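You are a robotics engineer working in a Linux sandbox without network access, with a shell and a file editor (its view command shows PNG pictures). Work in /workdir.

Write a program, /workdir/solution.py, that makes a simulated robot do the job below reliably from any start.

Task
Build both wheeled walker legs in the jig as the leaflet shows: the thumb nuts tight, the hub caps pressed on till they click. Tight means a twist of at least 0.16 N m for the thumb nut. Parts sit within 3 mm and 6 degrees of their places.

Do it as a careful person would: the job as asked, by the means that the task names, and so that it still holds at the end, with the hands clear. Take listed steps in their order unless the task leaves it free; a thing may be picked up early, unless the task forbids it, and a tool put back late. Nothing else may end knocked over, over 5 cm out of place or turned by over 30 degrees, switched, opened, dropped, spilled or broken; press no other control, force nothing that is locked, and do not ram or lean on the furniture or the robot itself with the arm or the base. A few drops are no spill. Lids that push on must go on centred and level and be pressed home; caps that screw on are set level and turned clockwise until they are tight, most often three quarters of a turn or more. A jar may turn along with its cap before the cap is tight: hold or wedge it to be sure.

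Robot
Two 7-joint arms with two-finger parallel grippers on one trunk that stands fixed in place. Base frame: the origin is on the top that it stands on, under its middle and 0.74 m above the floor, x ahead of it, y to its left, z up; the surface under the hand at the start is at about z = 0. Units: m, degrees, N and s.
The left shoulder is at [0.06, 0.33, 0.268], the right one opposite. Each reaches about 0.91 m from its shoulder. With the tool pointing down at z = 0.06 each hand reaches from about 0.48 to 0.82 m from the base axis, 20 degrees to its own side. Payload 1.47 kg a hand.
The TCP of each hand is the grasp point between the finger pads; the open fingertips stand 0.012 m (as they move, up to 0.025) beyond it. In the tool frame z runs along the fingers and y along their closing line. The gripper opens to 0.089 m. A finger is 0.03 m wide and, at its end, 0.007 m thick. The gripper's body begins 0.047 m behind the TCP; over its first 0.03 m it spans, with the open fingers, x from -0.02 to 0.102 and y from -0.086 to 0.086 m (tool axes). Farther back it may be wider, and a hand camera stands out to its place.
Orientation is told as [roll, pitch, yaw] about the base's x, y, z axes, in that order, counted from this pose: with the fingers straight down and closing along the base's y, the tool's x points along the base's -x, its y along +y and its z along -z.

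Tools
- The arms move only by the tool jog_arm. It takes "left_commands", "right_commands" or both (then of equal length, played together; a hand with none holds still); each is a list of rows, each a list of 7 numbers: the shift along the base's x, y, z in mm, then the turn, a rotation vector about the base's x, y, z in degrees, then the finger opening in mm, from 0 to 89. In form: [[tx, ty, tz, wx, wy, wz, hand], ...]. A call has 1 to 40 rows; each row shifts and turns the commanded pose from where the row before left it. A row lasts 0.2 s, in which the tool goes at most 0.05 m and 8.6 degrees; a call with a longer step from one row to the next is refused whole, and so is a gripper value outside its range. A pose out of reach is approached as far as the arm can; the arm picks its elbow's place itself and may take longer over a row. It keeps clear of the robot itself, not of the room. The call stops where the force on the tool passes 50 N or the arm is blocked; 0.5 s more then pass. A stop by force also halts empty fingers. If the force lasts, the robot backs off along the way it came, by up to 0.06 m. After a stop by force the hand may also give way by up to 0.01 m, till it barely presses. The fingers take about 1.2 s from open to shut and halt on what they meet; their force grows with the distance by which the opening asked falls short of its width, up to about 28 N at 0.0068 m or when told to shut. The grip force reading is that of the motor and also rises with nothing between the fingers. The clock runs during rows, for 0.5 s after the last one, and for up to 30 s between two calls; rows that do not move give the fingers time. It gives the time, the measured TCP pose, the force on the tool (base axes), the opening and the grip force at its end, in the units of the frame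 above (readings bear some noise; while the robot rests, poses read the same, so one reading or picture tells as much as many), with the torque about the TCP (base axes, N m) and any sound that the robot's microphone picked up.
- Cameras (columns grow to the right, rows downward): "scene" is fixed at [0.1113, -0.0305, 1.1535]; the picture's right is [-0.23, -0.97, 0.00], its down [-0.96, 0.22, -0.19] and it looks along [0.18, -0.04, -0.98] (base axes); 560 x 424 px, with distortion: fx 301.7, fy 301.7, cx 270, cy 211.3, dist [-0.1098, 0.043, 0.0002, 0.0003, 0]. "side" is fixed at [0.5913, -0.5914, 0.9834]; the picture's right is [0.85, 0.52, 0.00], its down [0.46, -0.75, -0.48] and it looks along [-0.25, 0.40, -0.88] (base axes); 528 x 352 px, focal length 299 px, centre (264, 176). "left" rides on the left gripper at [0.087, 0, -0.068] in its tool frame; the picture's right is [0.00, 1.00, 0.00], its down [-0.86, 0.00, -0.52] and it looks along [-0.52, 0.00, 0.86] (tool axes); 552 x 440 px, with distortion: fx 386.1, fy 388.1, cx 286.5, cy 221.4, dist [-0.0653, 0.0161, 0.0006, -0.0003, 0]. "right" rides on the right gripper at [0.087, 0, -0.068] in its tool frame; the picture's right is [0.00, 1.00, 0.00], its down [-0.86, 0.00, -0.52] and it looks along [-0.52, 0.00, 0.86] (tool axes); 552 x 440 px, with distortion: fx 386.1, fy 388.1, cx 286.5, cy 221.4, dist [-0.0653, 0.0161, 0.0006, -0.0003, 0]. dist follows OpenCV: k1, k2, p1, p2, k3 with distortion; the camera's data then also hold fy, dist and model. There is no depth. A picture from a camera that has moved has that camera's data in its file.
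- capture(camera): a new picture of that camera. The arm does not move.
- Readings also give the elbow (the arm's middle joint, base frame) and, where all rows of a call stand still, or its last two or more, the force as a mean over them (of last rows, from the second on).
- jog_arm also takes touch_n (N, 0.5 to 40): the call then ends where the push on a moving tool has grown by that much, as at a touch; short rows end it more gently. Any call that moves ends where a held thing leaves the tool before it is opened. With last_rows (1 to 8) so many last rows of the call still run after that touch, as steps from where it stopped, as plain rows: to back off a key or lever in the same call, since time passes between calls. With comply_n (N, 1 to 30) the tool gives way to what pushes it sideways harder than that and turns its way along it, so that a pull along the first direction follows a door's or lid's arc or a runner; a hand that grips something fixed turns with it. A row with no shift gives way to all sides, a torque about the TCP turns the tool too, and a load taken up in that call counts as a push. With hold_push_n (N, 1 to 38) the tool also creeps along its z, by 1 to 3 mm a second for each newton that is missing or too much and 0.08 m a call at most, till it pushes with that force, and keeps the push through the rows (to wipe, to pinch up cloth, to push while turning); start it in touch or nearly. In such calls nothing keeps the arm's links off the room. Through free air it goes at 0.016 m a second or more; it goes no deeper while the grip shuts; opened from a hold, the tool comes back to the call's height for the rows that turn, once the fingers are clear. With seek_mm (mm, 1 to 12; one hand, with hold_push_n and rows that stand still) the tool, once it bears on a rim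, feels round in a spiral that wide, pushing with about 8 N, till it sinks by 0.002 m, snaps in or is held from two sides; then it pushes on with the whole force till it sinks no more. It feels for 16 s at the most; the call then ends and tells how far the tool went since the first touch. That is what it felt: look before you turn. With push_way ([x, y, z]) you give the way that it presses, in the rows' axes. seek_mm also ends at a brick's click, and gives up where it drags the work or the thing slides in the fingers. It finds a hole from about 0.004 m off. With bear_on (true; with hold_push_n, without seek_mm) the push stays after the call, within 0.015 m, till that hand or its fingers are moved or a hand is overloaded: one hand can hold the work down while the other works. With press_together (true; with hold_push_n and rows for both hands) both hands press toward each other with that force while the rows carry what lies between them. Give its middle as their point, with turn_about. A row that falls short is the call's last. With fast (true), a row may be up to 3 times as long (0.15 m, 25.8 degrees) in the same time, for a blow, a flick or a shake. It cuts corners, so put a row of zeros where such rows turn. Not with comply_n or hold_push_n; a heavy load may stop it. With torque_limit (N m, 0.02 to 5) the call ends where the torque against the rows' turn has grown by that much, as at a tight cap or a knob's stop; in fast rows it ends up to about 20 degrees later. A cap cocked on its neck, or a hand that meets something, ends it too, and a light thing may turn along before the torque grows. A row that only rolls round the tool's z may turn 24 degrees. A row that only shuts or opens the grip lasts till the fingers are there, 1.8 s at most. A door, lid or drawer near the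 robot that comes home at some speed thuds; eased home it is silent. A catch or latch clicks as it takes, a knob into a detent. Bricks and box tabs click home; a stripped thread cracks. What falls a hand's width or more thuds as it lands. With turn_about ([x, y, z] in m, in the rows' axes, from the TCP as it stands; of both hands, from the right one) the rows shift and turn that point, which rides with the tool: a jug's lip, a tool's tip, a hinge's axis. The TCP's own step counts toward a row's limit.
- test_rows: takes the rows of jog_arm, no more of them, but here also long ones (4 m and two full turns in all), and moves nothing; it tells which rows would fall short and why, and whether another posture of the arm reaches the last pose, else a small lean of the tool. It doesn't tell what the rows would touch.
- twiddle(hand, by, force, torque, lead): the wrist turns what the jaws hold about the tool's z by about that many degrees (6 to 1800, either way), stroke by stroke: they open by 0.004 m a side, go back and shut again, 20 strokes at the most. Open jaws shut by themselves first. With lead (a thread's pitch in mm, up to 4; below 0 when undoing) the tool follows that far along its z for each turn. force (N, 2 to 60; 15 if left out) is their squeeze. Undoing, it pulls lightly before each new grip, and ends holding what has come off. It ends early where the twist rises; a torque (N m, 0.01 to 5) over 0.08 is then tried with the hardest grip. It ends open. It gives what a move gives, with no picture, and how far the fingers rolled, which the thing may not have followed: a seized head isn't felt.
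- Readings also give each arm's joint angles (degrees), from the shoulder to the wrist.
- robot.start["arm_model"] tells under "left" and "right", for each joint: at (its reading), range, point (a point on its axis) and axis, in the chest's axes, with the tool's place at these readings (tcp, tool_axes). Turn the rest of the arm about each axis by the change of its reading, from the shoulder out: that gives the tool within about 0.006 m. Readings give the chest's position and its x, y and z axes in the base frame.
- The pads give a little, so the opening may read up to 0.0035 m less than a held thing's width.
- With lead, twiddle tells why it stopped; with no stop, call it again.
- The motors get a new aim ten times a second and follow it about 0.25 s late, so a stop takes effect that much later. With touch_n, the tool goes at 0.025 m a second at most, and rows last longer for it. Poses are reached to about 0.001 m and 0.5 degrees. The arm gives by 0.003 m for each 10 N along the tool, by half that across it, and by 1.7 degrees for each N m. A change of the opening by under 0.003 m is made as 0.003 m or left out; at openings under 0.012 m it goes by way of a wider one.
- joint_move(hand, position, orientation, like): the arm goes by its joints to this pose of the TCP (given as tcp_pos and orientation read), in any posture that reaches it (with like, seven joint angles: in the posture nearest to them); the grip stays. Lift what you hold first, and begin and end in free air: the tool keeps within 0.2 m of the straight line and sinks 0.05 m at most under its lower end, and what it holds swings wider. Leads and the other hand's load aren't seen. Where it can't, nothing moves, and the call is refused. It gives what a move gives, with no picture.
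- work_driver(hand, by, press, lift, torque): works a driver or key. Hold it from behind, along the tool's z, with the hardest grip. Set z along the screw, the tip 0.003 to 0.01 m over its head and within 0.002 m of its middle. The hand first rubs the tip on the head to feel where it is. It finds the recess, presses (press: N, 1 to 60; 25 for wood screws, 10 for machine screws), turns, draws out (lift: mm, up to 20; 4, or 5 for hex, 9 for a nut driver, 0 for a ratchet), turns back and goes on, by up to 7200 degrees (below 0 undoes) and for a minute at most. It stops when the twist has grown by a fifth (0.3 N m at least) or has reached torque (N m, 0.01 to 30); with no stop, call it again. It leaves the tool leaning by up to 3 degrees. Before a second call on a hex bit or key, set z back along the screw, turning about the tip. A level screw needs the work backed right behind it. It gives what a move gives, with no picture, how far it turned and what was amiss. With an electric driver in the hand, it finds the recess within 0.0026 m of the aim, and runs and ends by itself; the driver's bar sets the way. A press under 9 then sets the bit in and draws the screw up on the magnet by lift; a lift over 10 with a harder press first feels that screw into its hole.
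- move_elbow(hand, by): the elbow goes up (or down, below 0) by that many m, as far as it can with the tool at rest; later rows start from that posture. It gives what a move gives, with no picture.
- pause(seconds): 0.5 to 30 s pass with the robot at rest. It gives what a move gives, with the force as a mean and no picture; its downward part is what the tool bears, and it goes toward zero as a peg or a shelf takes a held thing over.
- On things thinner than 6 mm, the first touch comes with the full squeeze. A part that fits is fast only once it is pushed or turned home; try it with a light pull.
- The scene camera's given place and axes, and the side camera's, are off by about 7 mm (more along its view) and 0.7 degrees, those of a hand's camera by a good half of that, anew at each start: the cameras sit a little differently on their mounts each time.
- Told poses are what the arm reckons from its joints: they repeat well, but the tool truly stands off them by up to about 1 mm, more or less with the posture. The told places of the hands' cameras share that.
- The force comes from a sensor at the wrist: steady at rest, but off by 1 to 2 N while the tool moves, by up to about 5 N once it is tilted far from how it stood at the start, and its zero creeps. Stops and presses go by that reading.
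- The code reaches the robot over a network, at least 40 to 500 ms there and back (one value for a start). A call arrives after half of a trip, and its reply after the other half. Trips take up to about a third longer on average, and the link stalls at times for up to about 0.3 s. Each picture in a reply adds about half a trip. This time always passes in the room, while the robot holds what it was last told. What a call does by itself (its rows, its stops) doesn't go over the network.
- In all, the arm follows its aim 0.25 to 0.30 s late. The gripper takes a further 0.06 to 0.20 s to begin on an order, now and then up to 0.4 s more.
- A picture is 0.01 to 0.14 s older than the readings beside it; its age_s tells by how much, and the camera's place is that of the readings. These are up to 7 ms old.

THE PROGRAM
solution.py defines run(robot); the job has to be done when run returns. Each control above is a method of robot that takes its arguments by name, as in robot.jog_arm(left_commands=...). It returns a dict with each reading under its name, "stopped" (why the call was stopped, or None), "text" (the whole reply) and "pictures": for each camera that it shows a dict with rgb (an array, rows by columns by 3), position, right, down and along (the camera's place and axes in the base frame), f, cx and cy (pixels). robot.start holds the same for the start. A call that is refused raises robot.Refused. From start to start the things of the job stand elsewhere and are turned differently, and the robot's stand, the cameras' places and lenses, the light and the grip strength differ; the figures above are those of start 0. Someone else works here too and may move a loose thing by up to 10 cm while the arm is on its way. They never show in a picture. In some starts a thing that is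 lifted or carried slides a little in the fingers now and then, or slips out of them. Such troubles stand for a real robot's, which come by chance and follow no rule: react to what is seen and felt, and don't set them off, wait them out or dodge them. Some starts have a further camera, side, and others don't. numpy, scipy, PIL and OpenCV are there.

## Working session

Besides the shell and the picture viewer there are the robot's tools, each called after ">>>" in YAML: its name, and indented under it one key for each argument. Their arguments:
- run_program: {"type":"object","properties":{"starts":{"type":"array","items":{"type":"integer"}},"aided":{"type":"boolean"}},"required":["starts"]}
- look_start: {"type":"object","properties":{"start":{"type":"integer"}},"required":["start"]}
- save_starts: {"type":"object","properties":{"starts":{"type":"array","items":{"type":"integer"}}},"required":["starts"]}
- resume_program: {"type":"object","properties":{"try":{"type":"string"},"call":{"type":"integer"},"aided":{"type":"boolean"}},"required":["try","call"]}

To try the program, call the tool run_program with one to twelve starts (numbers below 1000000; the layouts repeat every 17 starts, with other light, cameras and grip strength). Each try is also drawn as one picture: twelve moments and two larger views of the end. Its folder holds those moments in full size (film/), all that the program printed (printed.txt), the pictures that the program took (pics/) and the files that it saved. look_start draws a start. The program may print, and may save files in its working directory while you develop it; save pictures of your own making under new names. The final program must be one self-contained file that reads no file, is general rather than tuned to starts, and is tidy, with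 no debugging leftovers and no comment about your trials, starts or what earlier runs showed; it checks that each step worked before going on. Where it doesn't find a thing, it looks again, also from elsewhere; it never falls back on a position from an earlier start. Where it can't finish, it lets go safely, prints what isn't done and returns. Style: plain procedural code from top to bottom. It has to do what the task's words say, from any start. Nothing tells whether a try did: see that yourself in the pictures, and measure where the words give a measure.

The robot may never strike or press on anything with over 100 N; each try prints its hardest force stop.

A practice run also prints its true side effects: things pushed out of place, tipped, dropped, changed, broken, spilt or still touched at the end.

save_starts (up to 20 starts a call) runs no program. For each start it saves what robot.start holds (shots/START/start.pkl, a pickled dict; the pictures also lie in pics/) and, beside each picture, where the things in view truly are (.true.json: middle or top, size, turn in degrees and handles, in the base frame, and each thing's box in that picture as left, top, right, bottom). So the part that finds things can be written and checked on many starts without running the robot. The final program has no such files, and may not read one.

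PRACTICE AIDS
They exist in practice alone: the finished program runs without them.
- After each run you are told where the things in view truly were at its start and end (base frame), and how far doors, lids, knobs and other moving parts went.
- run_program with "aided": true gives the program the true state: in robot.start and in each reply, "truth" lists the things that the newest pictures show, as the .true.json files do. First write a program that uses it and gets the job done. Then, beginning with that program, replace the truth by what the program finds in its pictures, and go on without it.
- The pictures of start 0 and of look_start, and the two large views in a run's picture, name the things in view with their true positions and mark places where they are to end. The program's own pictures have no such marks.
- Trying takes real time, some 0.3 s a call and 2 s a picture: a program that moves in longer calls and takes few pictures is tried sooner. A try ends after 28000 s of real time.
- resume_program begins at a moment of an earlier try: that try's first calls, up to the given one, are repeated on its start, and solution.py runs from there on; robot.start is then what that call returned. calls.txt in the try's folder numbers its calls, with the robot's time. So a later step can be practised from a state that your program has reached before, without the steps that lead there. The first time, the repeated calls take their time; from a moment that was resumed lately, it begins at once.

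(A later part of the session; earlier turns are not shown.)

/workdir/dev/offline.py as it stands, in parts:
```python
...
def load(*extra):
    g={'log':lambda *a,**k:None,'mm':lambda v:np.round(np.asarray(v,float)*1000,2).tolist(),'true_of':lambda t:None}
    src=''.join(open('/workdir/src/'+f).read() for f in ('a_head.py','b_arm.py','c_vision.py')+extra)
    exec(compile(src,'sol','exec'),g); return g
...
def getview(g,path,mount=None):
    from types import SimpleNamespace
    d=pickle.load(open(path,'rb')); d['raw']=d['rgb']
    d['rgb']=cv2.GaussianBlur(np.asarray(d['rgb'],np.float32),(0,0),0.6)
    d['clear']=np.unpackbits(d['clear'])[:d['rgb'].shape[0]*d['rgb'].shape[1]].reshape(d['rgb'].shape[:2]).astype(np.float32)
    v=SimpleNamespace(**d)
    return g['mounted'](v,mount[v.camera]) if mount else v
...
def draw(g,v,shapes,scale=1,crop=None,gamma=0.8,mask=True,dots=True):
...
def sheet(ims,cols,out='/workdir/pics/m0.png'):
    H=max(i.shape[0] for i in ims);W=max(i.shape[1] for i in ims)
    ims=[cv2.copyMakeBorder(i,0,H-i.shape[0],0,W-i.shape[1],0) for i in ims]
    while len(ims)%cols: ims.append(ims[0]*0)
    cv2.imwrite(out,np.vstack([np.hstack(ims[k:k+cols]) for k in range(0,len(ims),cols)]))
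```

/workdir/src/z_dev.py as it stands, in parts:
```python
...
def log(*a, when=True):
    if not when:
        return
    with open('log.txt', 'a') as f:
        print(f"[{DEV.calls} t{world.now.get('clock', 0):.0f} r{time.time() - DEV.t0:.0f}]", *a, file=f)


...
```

>>> resume_program:
  try: "019_start209"
  call: 561
  aided: true

```text
start 209: the program ran to its end; ended at 1086 s after 74 calls; force stops 0; side effects: none; picture: runs/020_start209/film.png
truly, at the start (base frame, m): walker leg middle [0.495, -0.435, 0.045], turned -162.0 degrees; spacer middle [0.54, 0.347, 0.026], turned -54.0 degrees; ball bearing middle [0.506, 0.394, 0.024], turned -54.0 degrees; walker wheel middle [0.227, 0.452, 0.018], turned 116.0 degrees; ball bearing middle [0.472, 0.44, 0.024], turned -54.0 degrees; walker leg middle [0.241, -0.18, 0.045], turned -122.0 degrees; spacer middle [0.314, -0.368, 0.026], turned -90.0 degrees; ball bearing middle [0.314, -0.426, 0.024], turned -90.0 degrees; walker wheel middle [0.057, 0.174, 0.018], turned -169.0 degrees; ball bearing middle [0.313, -0.484, 0.024], turned -90.0 degrees; thumb nut middle [0.171, -0.032, 0.006], turned 163.0 degrees; hub cap middle [0.372, 0.176, 0.013], turned 149.0 degrees; thumb nut middle [0.236, -0.3, 0.006], turned 151.0 degrees; hub cap middle [0.214, -0.376, 0.013], turned -78.0 degrees; walker leaflet middle [0.615, -0.01, 0.133], turned -92.0 degrees; right parts board middle [0.314, -0.426, 0.013], turned -90.0 degrees
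truly, at the end (base frame, m): walker leg middle [0.341, -0.081, 0.057], turned -90.0 degrees; ball bearing middle [0.226, 0.061, 0.055], turned -146.0 degrees; walker wheel middle [0.226, -0.081, 0.071], turned 58.0 degrees; ball bearing middle [0.226, 0.061, 0.086], turned -132.0 degrees; walker leg middle [0.34, 0.062, 0.057], turned -90.0 degrees; ball bearing middle [0.226, -0.081, 0.055], turned -73.0 degrees; walker wheel middle [0.226, 0.061, 0.071], turned 165.0 degrees; ball bearing middle [0.226, -0.081, 0.086], turned -44.0 degrees; thumb nut middle [0.225, 0.061, 0.096], turned 175.0 degrees; hub cap middle [0.372, 0.176, 0.013], turned 149.0 degrees; thumb nut middle [0.236, -0.299, 0.006], turned 146.0 degrees; hub cap middle [0.214, -0.376, 0.013], turned -78.0 degrees; walker leaflet middle [0.615, -0.01, 0.133], turned -92.0 degrees; right parts board middle [0.314, -0.426, 0.013], turned -90.0 degrees
```

```bash
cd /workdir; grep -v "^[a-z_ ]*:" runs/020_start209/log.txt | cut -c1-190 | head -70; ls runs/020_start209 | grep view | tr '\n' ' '
```

```text
[0 t944 r1841] clock: 943.9
left joints allow a turn about the tool's z of: [180.0, -260.0]
head pan, tilt: [2.4, 66.1]
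stopped in row 10 (left hand): the force on the tool changed by as much as was asked; the commanded pose now lies on the row's line, as far along as the tool got
[0 t944 r1841] before [-0.13, 0.03, 0.02] [-0.4  0.   0.3] 0.0257 26.7
[1 t946 r1852]    stroke 120 None [-1.1, 1.0, 6.0] [-2.6  0.9  0.2] [-0.1, 0.08, 0.02] 0.0257 27.1 [  71.1  -21.4  -12.8  155.9   -7.3   45.6 -156. ]
[5 t952 r1863]    nut true [0.226, 0.062] z[0.09, 0.102] tilt 180 yaw -95.0
[6 t954 r1872] before [-0.08, 0.0, 0.02] [0.  0.4 0.9] 0.0251 27.0
[7 t960 r1912]    stroke 320 None [0.3, 0.4, -0.6] [0.9 1.4 4. ] [-0.07, -0.02, 0.03] 0.0251 27.7 [  70.7  -20.2  -12.9  156.3   -6.4   43.9 -157.2]
[11 t966 r1923]    nut true [0.225, 0.061] z[0.09, 0.102] tilt 180 yaw -55.0
[12 t968 r1930] before [-0.08, 0.05, 0.02] [0.3 0.4 0.7] 0.0261 26.8
[13 t974 r1957]    stroke 320 None [0.1, 0.1, -0.1] [2.1 2.5 3.7] [-0.03, -0.02, 0.03] 0.0261 27.1 [  71.9  -20.8  -14.2  156.6   -7.4   43.5 -156.3]
[17 t980 r1968]    nut true [0.225, 0.061] z[0.09, 0.102] tilt 180 yaw -15.0
[18 t982 r1979] before [-0.1, 0.02, 0.01] [0.2 0.5 0.8] 0.0261 27.3
[19 t987 r2007]    stroke 320 None [0.5, 0.3, -0.8] [-0.5  1.6  4.1] [-0.1, 0.02, 0.03] 0.0257 27.0 [  71.4  -20.1  -13.6  156.2   -6.9   43.9 -156.7]
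[23 t994 r2018]    nut true [0.226, 0.061] z[0.09, 0.102] tilt 180 yaw 27.0
[24 t996 r2026] before [-0.14, 0.04, 0.02] [0.3 0.9 1.1] 0.0251 27.8
[25 t1001 r2061]    stroke 320 None [1.1, -0.2, -0.4] [-0.2  1.8  3.5] [-0.07, 0.06, 0.02] 0.0251 27.0 [  71.1  -20.3  -13.4  156.3   -6.5   43.7 -157.1]
[29 t1007 r2071]    nut true [0.225, 0.061] z[0.09, 0.102] tilt 180 yaw 66.0
[30 t1009 r2078] before [-0.11, 0.03, 0.01] [0.4 0.5 0.9] 0.0261 27.5
[31 t1014 r2103]    stroke 320 None [-0.2, -0.6, -0.1] [2.2 2.  3.3] [-0.07, -0.02, 0.03] 0.0261 27.4 [  71.2  -20.6  -13.2  156.6   -7.    43.3 -156.5]
[35 t1021 r2114]    nut true [0.225, 0.061] z[0.09, 0.102] tilt 180 yaw 105.0
[36 t1022 r2121] before [-0.14, 0.04, 0.02] [0.2 0.6 0.9] 0.0261 27.5
[37 t1027 r2150]    stroke 320 None [0.1, 0.2, -0.1] [-0.1  1.5  4.2] [-0.07, 0.01, 0.04] 0.0257 26.9 [  71.1  -20.4  -13.2  156.4   -6.7   43.7 -156.9]
[41 t1034 r2160]    nut true [0.225, 0.061] z[0.09, 0.102] tilt 180 yaw 149.0
[42 t1036 r2168] before [-0.15, 0.01, 0.03] [0.1 0.8 1. ] 0.0257 27.1
[43 t1040 r2196]    stroke 320 None [-0.1, -0.7, 0.3] [1.1 2.8 5.9] [-0.07, -0.01, 0.02] 0.0251 26.9 [  70.9  -20.3  -12.9  156.2   -6.7   43.8 -156.4]
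[47 t1048 r2210]    nut true [0.225, 0.061] z[0.09, 0.102] tilt 180 yaw -173.0
[48 t1050 r2217] before [-0.14, 0.04, 0.02] [0.3 0.8 1.2] 0.0261 27.3
[49 t1054 r2242]    stroke 320 None [0.1, -0.5, -1.5] [0.7 2.6 5.8] [-0.04, 0.01, 0.03] 0.0261 27.0 [  69.   -20.3  -11.1  156.8   -5.5   42.9 -157.7]
[53 t1061 r2256]    nut true [0.225, 0.061] z[0.09, 0.102] tilt 180 yaw -135.0
[58 t1068 r2280]    tighten twist -0.01 0.03 [0.4, -0.3, 0.2] [0.1 0.7 1. ] 0.0251 27.6
[59 t1070 r2284]    tighten twist -0.01 0.03 [0.3, -0.3, 0.2] [0.1 0.5 1. ] 0.0251 28.1
[60 t1071 r2288]    tighten twist -0.01 0.03 [0.3, -0.3, 0.2] [-0.2  0.7  1.2] 0.0251 27.5
[61 t1072 r2292]    tighten twist 0.00 0.03 [0.3, -0.4, 0.2] [0.2 0.5 1.1] 0.0251 28.1
[62 t1073 r2297]    tighten twist -0.01 0.03 [0.3, -0.4, 0.2] [-0.1  0.7  1.1] 0.0251 27.8
[62 t1073 r2297] tighten -> 0.0
[62 t1073 r2297]     clock: 1072.7
right_elbo
[66 t1078 r2312]    tighten twist -0.01 0.03 [-0.3, 0.2, 0.0] [0.2 0.9 1.1] 0.0251 28.3
[67 t1079 r2316]    tighten twist -0.01 0.03 [-0.2, 0.1, 0.0] [0.2 0.7 0.8] 0.0251 27.4
[68 t1080 r2320]    tighten twist 0.00 0.03 [-0.3, 0.1, 0.0] [0.2 0.5 1.1] 0.0251 27.6
[69 t1081 r2326]    tighten twist 0.00 0.03 [-0.3, 0.1, 0.0] [0.1 0.7 0.9] 0.0251 27.4
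[70 t1082 r2331]    tighten twist 0.00 0.03 [-0.4, 0.0, 0.0] [0.  0.6 1.1] 0.0251 28.0
[70 t1082 r2331] tighten -> 0.0
[70 t1082 r2331]     clock: 1082.1
[74 t1086 r2338]    nut true [0.225, 0.061] z[0.09, 0.102] tilt 180 yaw 175.0
view_0005.pkl view_0011.pkl view_0017.pkl view_0023.pkl view_0029.pkl view_0035.pkl view_0041.pkl view_0047.pkl view_0053.pkl view_0074.pkl 
```

```bash
cd /workdir; ls runs/019_start209/pics/*.png | tail -24 | xargs -n1 basename | tr '\n' ' '; cat dev/mont.py; python3 dev/mont.py pics/m0.png 5 0.55 0.8 $(ls runs/019_start209/pics/*.png | tail -21 | head -20); awk 'NR>=425 && NR<=475' runs/019_start207/calls.txt | awk '{printf "%s:%s:%s ", $1,$2,substr($4,1,3)}'
```

```text
496_right.png 501_right.png 507_right.png 511_right.png 532_right.png 535_right.png 541_left.png 544_left.png 549_left.png 555_left.png 558_left.png 561_left.png 567_left.png 573_left.png 576_left.png 579_left.png 584_left.png 589_left.png 593_left.png 597_left.png 602_left.png 608_left.png 611_left.png 870_left.png import cv2,numpy as np,sys
# usage: mont.py out cols scale gamma files...
out,cols,sc,g=sys.argv[1],int(sys.argv[2]),float(sys.argv[3]),float(sys.argv[4])
ims=[]
for f in sys.argv[5:]:
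    crop=None
    if '@' in f: f,c=f.split('@'); crop=list(map(int,c.split(',')))
    im=cv2.imread(f)
    if crop: im=im[crop[1]:crop[3],crop[0]:crop[2]]
    im=(255*(im/255.)**g).astype(np.uint8)
    im=cv2.resize(im,None,fx=sc,fy=sc,interpolation=cv2.INTER_CUBIC if sc>=1 else cv2.INTER_AREA)
    cv2.putText(im,f.split('/')[-1][:-4],(3,14),0,0.5,(0,255,255),1)
    ims.append(im)
H=max(i.shape[0] for i in ims);W=max(i.shape[1] for i in ims)
ims=[cv2.copyMakeBorder(i,0,H-i.shape[0],0,W-i.shape[1],0) for i in ims]
while len(ims)%cols: ims.append(ims[0]*0)
cv2.imwrite(out,np.vstack([np.hstack(ims[k:k+cols]) for k in range(0,len(ims),cols)]))
425:707.1:jog 426:708.3:jog 427:709.5:jog 428:711.4:jog 429:712.4:jog 430:713.5:jog 431:714.5:pau 432:714.6:cap 433:720.1:joi 434:721.2:pau 435:721.2:cap 436:727.5:jog 437:728.6:pau 438:728.7:cap 439:730.1:jog 440:731.8:jog 441:733.7:jog 442:734.8:pau 443:734.8:cap 444:737.8:jog 445:739.0:jog 446:740.6:jog 447:741.7:pau 448:741.7:cap 449:743.7:joi 450:744.8:pau 451:744.8:cap 452:746.8:joi 453:747.9:pau 454:748.0:cap 455:754.2:joi 456:755.3:pau 457:755.4:cap 458:760.6:joi 459:761.7:pau 460:761.7:cap 461:767.1:joi 462:768.2:pau 463:768.2:cap 464:770.1:joi 465:771.2:pau 466:771.2:cap 467:773.1:joi 468:774.2:pau 469:774.3:cap 470:778.4:joi 471:780.7:joi 472:781.8:pau 473:781.9:cap 474:784.3:joi 475:785.4:pau 
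```

View /workdir/pics/m0.png

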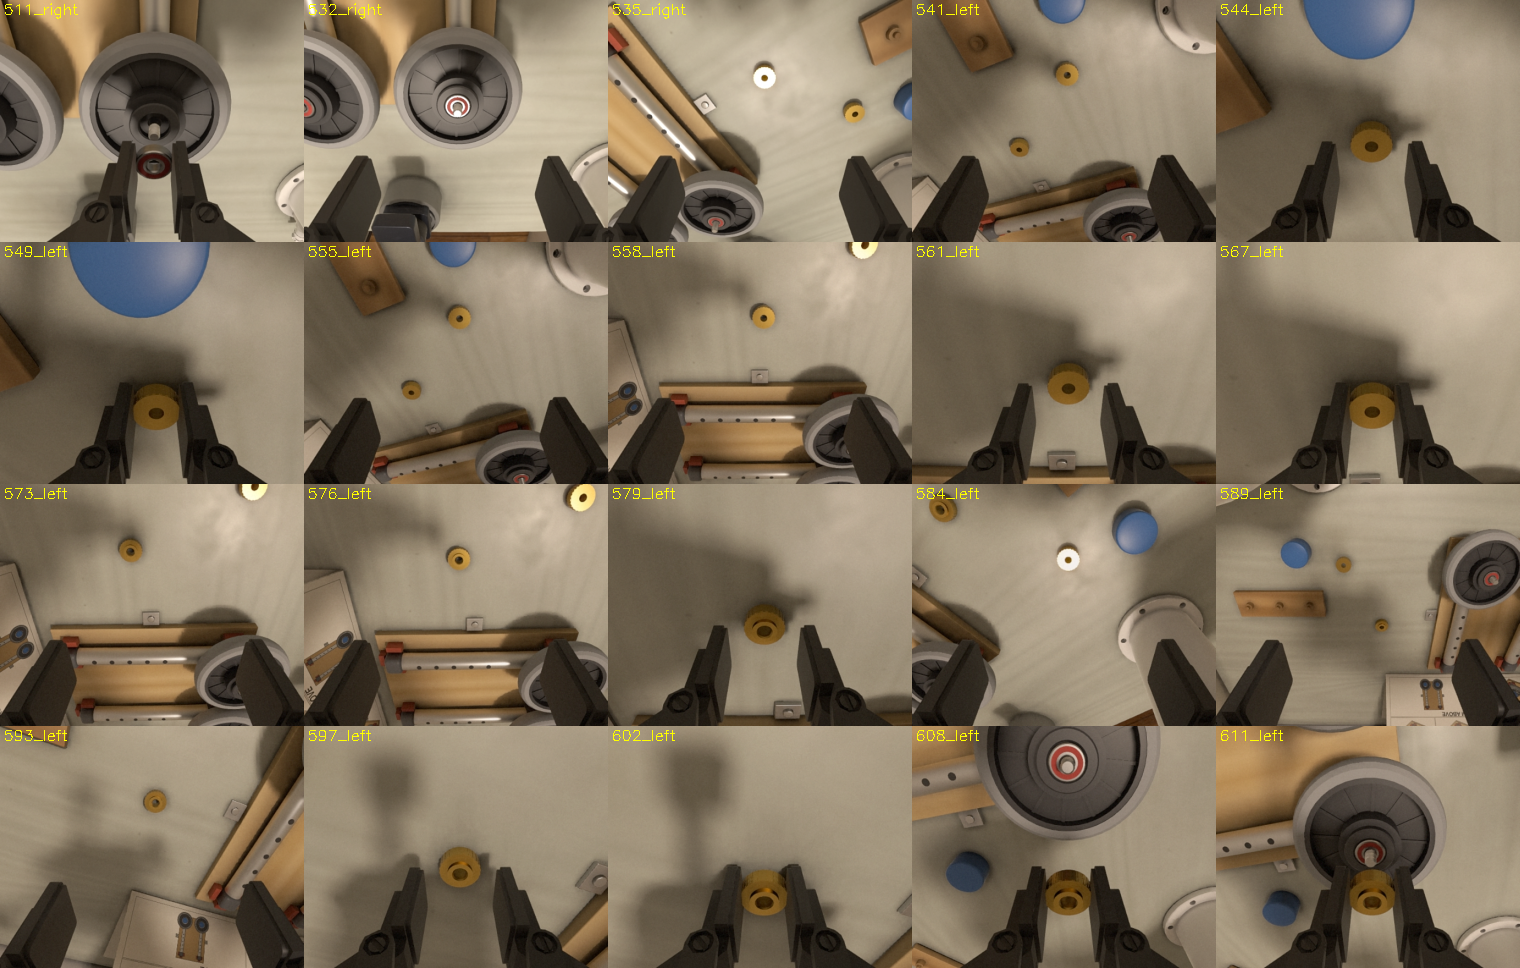

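```bash
cd /workdir
cat > dev/samples.py <<'EOF'
from offline import *
import glob,re
def samples(runs='018'):
    S=[]
    for f in sorted(glob.glob(f'/workdir/runs/{runs}_*/log.txt')):
        for l in open(f):
            if ' SAMPLE ' in l:
                s=json.loads(l.split(' SAMPLE ')[1]); s['run']=f[:-8]; S.append(s)
    return S
def views(g,s): return [getview(g,f"{s['run']}/view_{n:04d}.pkl") for n in s['views']]
if __name__=='__main__':
    g=load('d_find.py'); ims=[]
    for k,s in enumerate(samples()):
        if s['kind'] in sys.argv[3:] and s['views']:
            print(k,s['run'][-3:],s['kind'],s['true']['centre'],s['true']['tilt'])
            for v in views(g,s):
                r=int(sys.argv[1]); c=g['project'](v,np.array(s['true']['centre']))
                ims.append(draw(g,v,[],float(sys.argv[2]),(c,r) if r else None,mask=False))
    sheet(ims,6 if r==0 else 9)
EOF
cd dev; python3 samples.py 0 0.46 leg wheel; cp ../pics/m0.png ../pics/m1.png; python3 samples.py 55 1.55 nut cap spacer
```

```text
0 135 leg [0.392, -0.227, 0.045] 0
1 137 leg [0.385, -0.237, 0.045] 0
2 139 leg [0.358, -0.032, 0.027] 90
3 143 leg [0.388, -0.001, 0.03] 87
4 143 leg [0.166, -0.038, 0.015] 90
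5 145 leg [0.378, -0.088, 0.027] 90
6 145 leg [0.343, -0.202, 0.015] 90
15 153 wheel [0.202, -0.082, 0.038] 22
18 158 leg [0.188, -0.195, 0.045] 0
19 158 leg [0.355, -0.097, 0.071] 0
24 161 wheel [0.287, 0.068, 0.049] 37
7 153 spacer [0.403, 0.152, 0.006] 0
8 153 spacer [0.399, -0.613, 0.006] 180
11 153 nut [0.337, 0.202, 0.006] 180
14 153 cap [0.446, -0.144, 0.025] 0
16 157 spacer [0.354, 0.208, 0.018] 0
20 161 spacer [0.39, -0.098, 0.018] 180
21 161 spacer [0.307, -0.012, 0.018] 0
25 164 spacer [0.366, 0.112, 0.01] 42
26 164 spacer [0.272, -0.145, 0.006] 0
30 164 nut [0.273, -0.154, 0.006] 180
```

View /workdir/pics/m1.png

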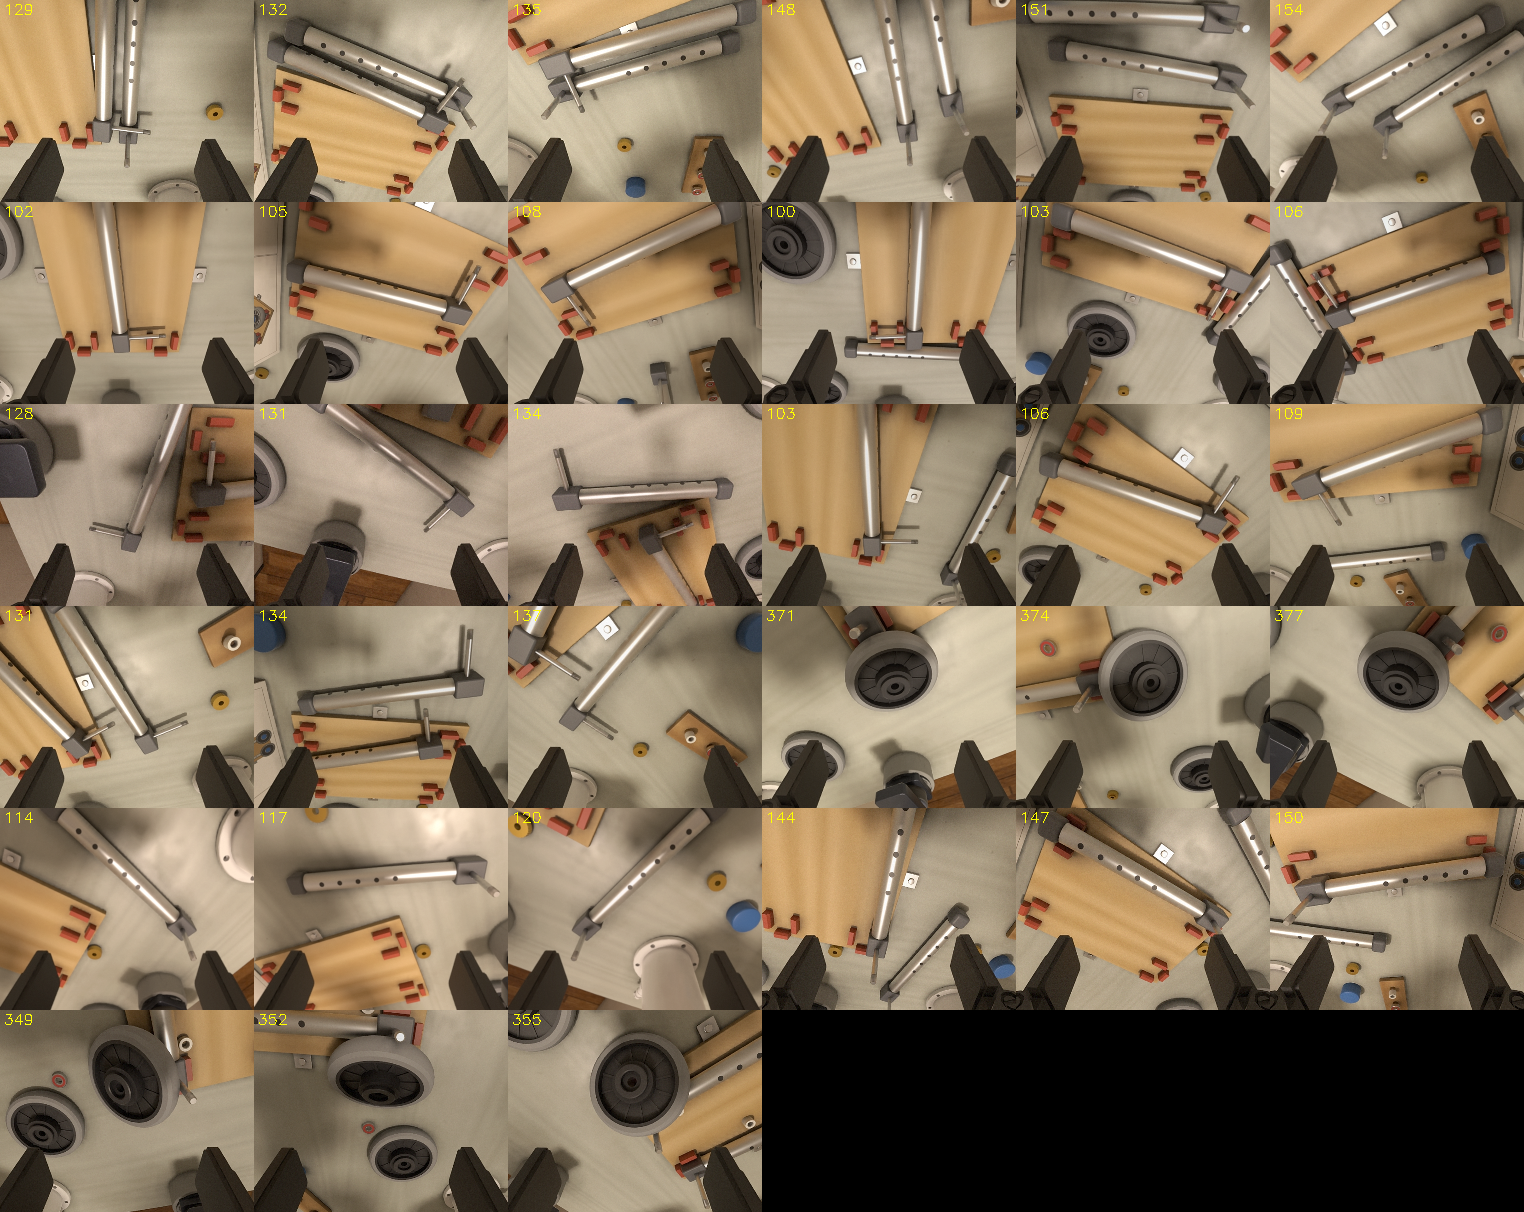

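View /workdir/pics/m0.png

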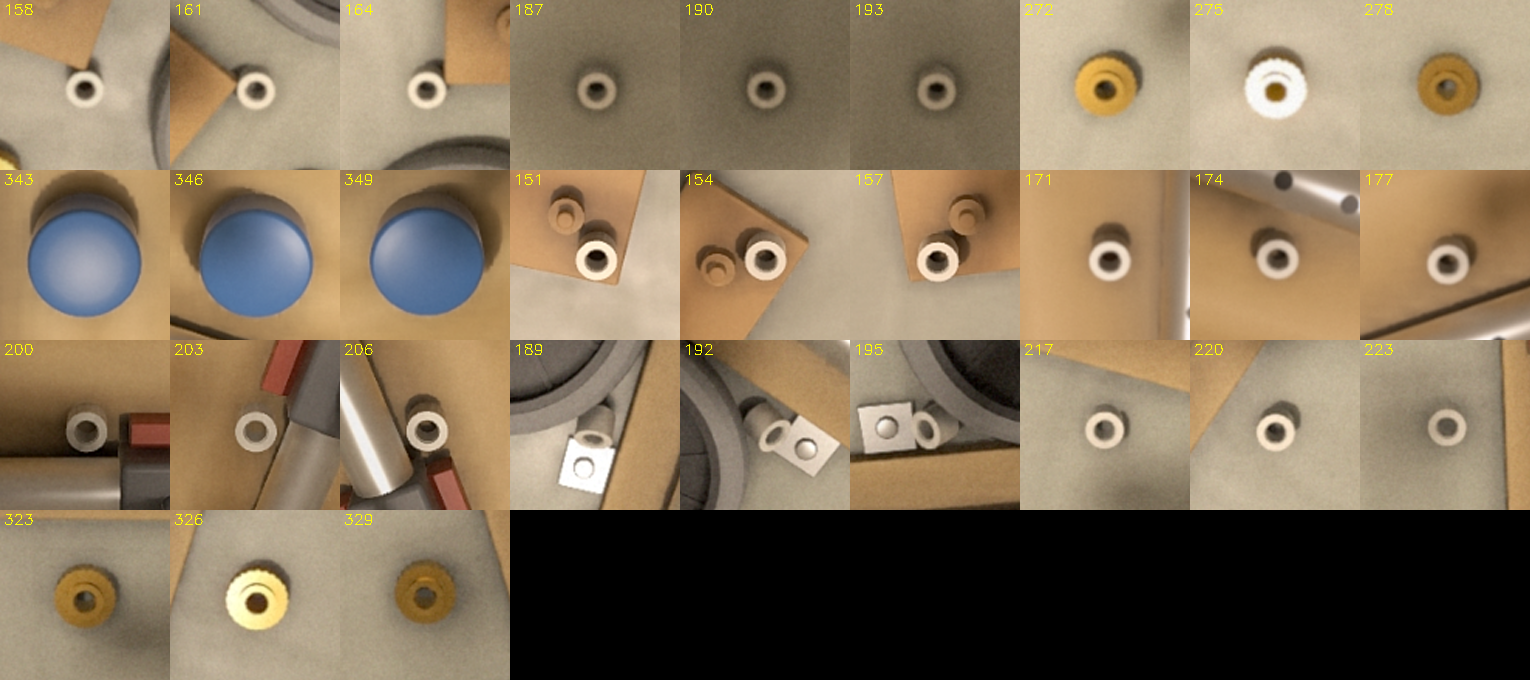

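```bash
cd /workdir && wc -l src/*.py && cat src/a_head.py
```

```text
  101 src/a_head.py
  451 src/b_arm.py
  210 src/c_vision.py
  348 src/d_find.py
  657 src/e_job.py
   29 src/x_drop.py
   22 src/x_exp.py
   84 src/x_exp2.py
   30 src/x_nut.py
   34 src/x_test.py
   92 src/z_dev.py
 2058 total
"""Builds two wheeled walker legs in their jig.

The order is the leaflet's, two of each: leg, spacer, bearing, wheel, bearing,
thumb nut, hub cap. Lengths are in metres and angles in degrees unless noted.
"""
from types import SimpleNamespace

import cv2
import numpy as np
from scipy.sparse.csgraph import dijkstra
from scipy.spatial.transform import Rotation

HANDS = ("left", "right")
OTHER = {"left": "right", "right": "left"}
SIDE = {"left": 1.0, "right": -1.0}
UP = np.array([0.0, 0.0, 1.0])
DOWN = np.diag([-1.0, 1.0, -1.0])
STILL = np.zeros(3)
HOVER = 0.185

# The jig and a leg, each about its middle, with x pointing away from the axle.
PLATE = np.array([0.1504, 0.1095, 0.012])
POCKET_Y = 0.072
AXLE_X, AXLE_TOP = -0.115, 0.090
HOLES_X = np.arange(5) * 0.025 - 0.015
PEG_PITCH, PEG_SEAT = 0.058, 0.020

# The table's edges, from the middle of the jig, which is screwed to it; walls stand at all but the near one.
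TABLE_NEAR, TABLE_FAR, TABLE_SIDE = -0.44, 0.40, 0.632

# How many there are, radius, height, width at the grip, and how far over its foot the fingertips take it.
PARTS = {
    "leg": SimpleNamespace(count=2, radius=0.016, height=0.028, width=0.0254, hold=0.005),
    "spacer": SimpleNamespace(count=2, radius=0.008, height=0.012, width=0.016, hold=0.003),
    "bearing": SimpleNamespace(count=4, radius=0.011, height=0.007, width=0.022, hold=0.0012),
    "wheel": SimpleNamespace(count=2, radius=0.0625, height=0.036, width=0.046, hold=0.023),
    "nut": SimpleNamespace(count=2, radius=0.013, height=0.0126, width=0.026, hold=0.0035),
    "cap": SimpleNamespace(count=2, radius=0.023, height=0.026, width=0.046, hold=0.008),
    "board": SimpleNamespace(count=2, radius=0.0275, height=0.012),
}

# The leaflet's steps, each with the height at which the part's foot ends.
STEPS = [("leg", 0.012), ("spacer", 0.040), ("bearing", 0.052), ("wheel", 0.053),
         ("bearing", 0.083), ("nut", 0.091), ("cap", 0.083)]

# What is known of the robot and the room; filled in by run().
world = SimpleNamespace()


class Thing(SimpleNamespace):
    """A record that equals only itself."""
    __eq__, __ne__, __hash__ = object.__eq__, object.__ne__, object.__hash__


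class Stuck(Exception):
    """The job cannot go on."""


class Dropped(Exception):
    """The held part has left the fingers."""


def spin(degrees):
    """The matrix of a turn about the vertical."""
    c, s = np.cos(np.radians(degrees)), np.sin(np.radians(degrees))
    return np.array([[c, -s, 0], [s, c, 0], [0, 0, 1]])


def turn(vector):
    """The matrix of a rotation vector in radians."""
    return Rotation.from_rotvec(vector).as_matrix()


def wrap(degrees):
    return (degrees + 180.0) % 360.0 - 180.0


def apart(a, b):
    """The distance between two points as seen from above."""
    return float(np.hypot(a[0] - b[0], a[1] - b[1]))


def at_height(p, z):
    return np.array([p[0], p[1], z])


def new_thing(kind, p, yaw=0.0):
    """A thing on the table: p is the middle of its foot."""
    return Thing(kind=kind, p=np.array(p, float), yaw=float(yaw), built=False)


def on_thing(thing, points):
    """Points given in a thing's own axes, in the base frame."""
    return np.asarray(points, float) @ spin(thing.yaw).T + thing.p


def seen_from(thing, points):
    """Points given in the base frame, in a thing's own axes."""
    return (np.asarray(points, float) - thing.p) @ spin(thing.yaw)
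```

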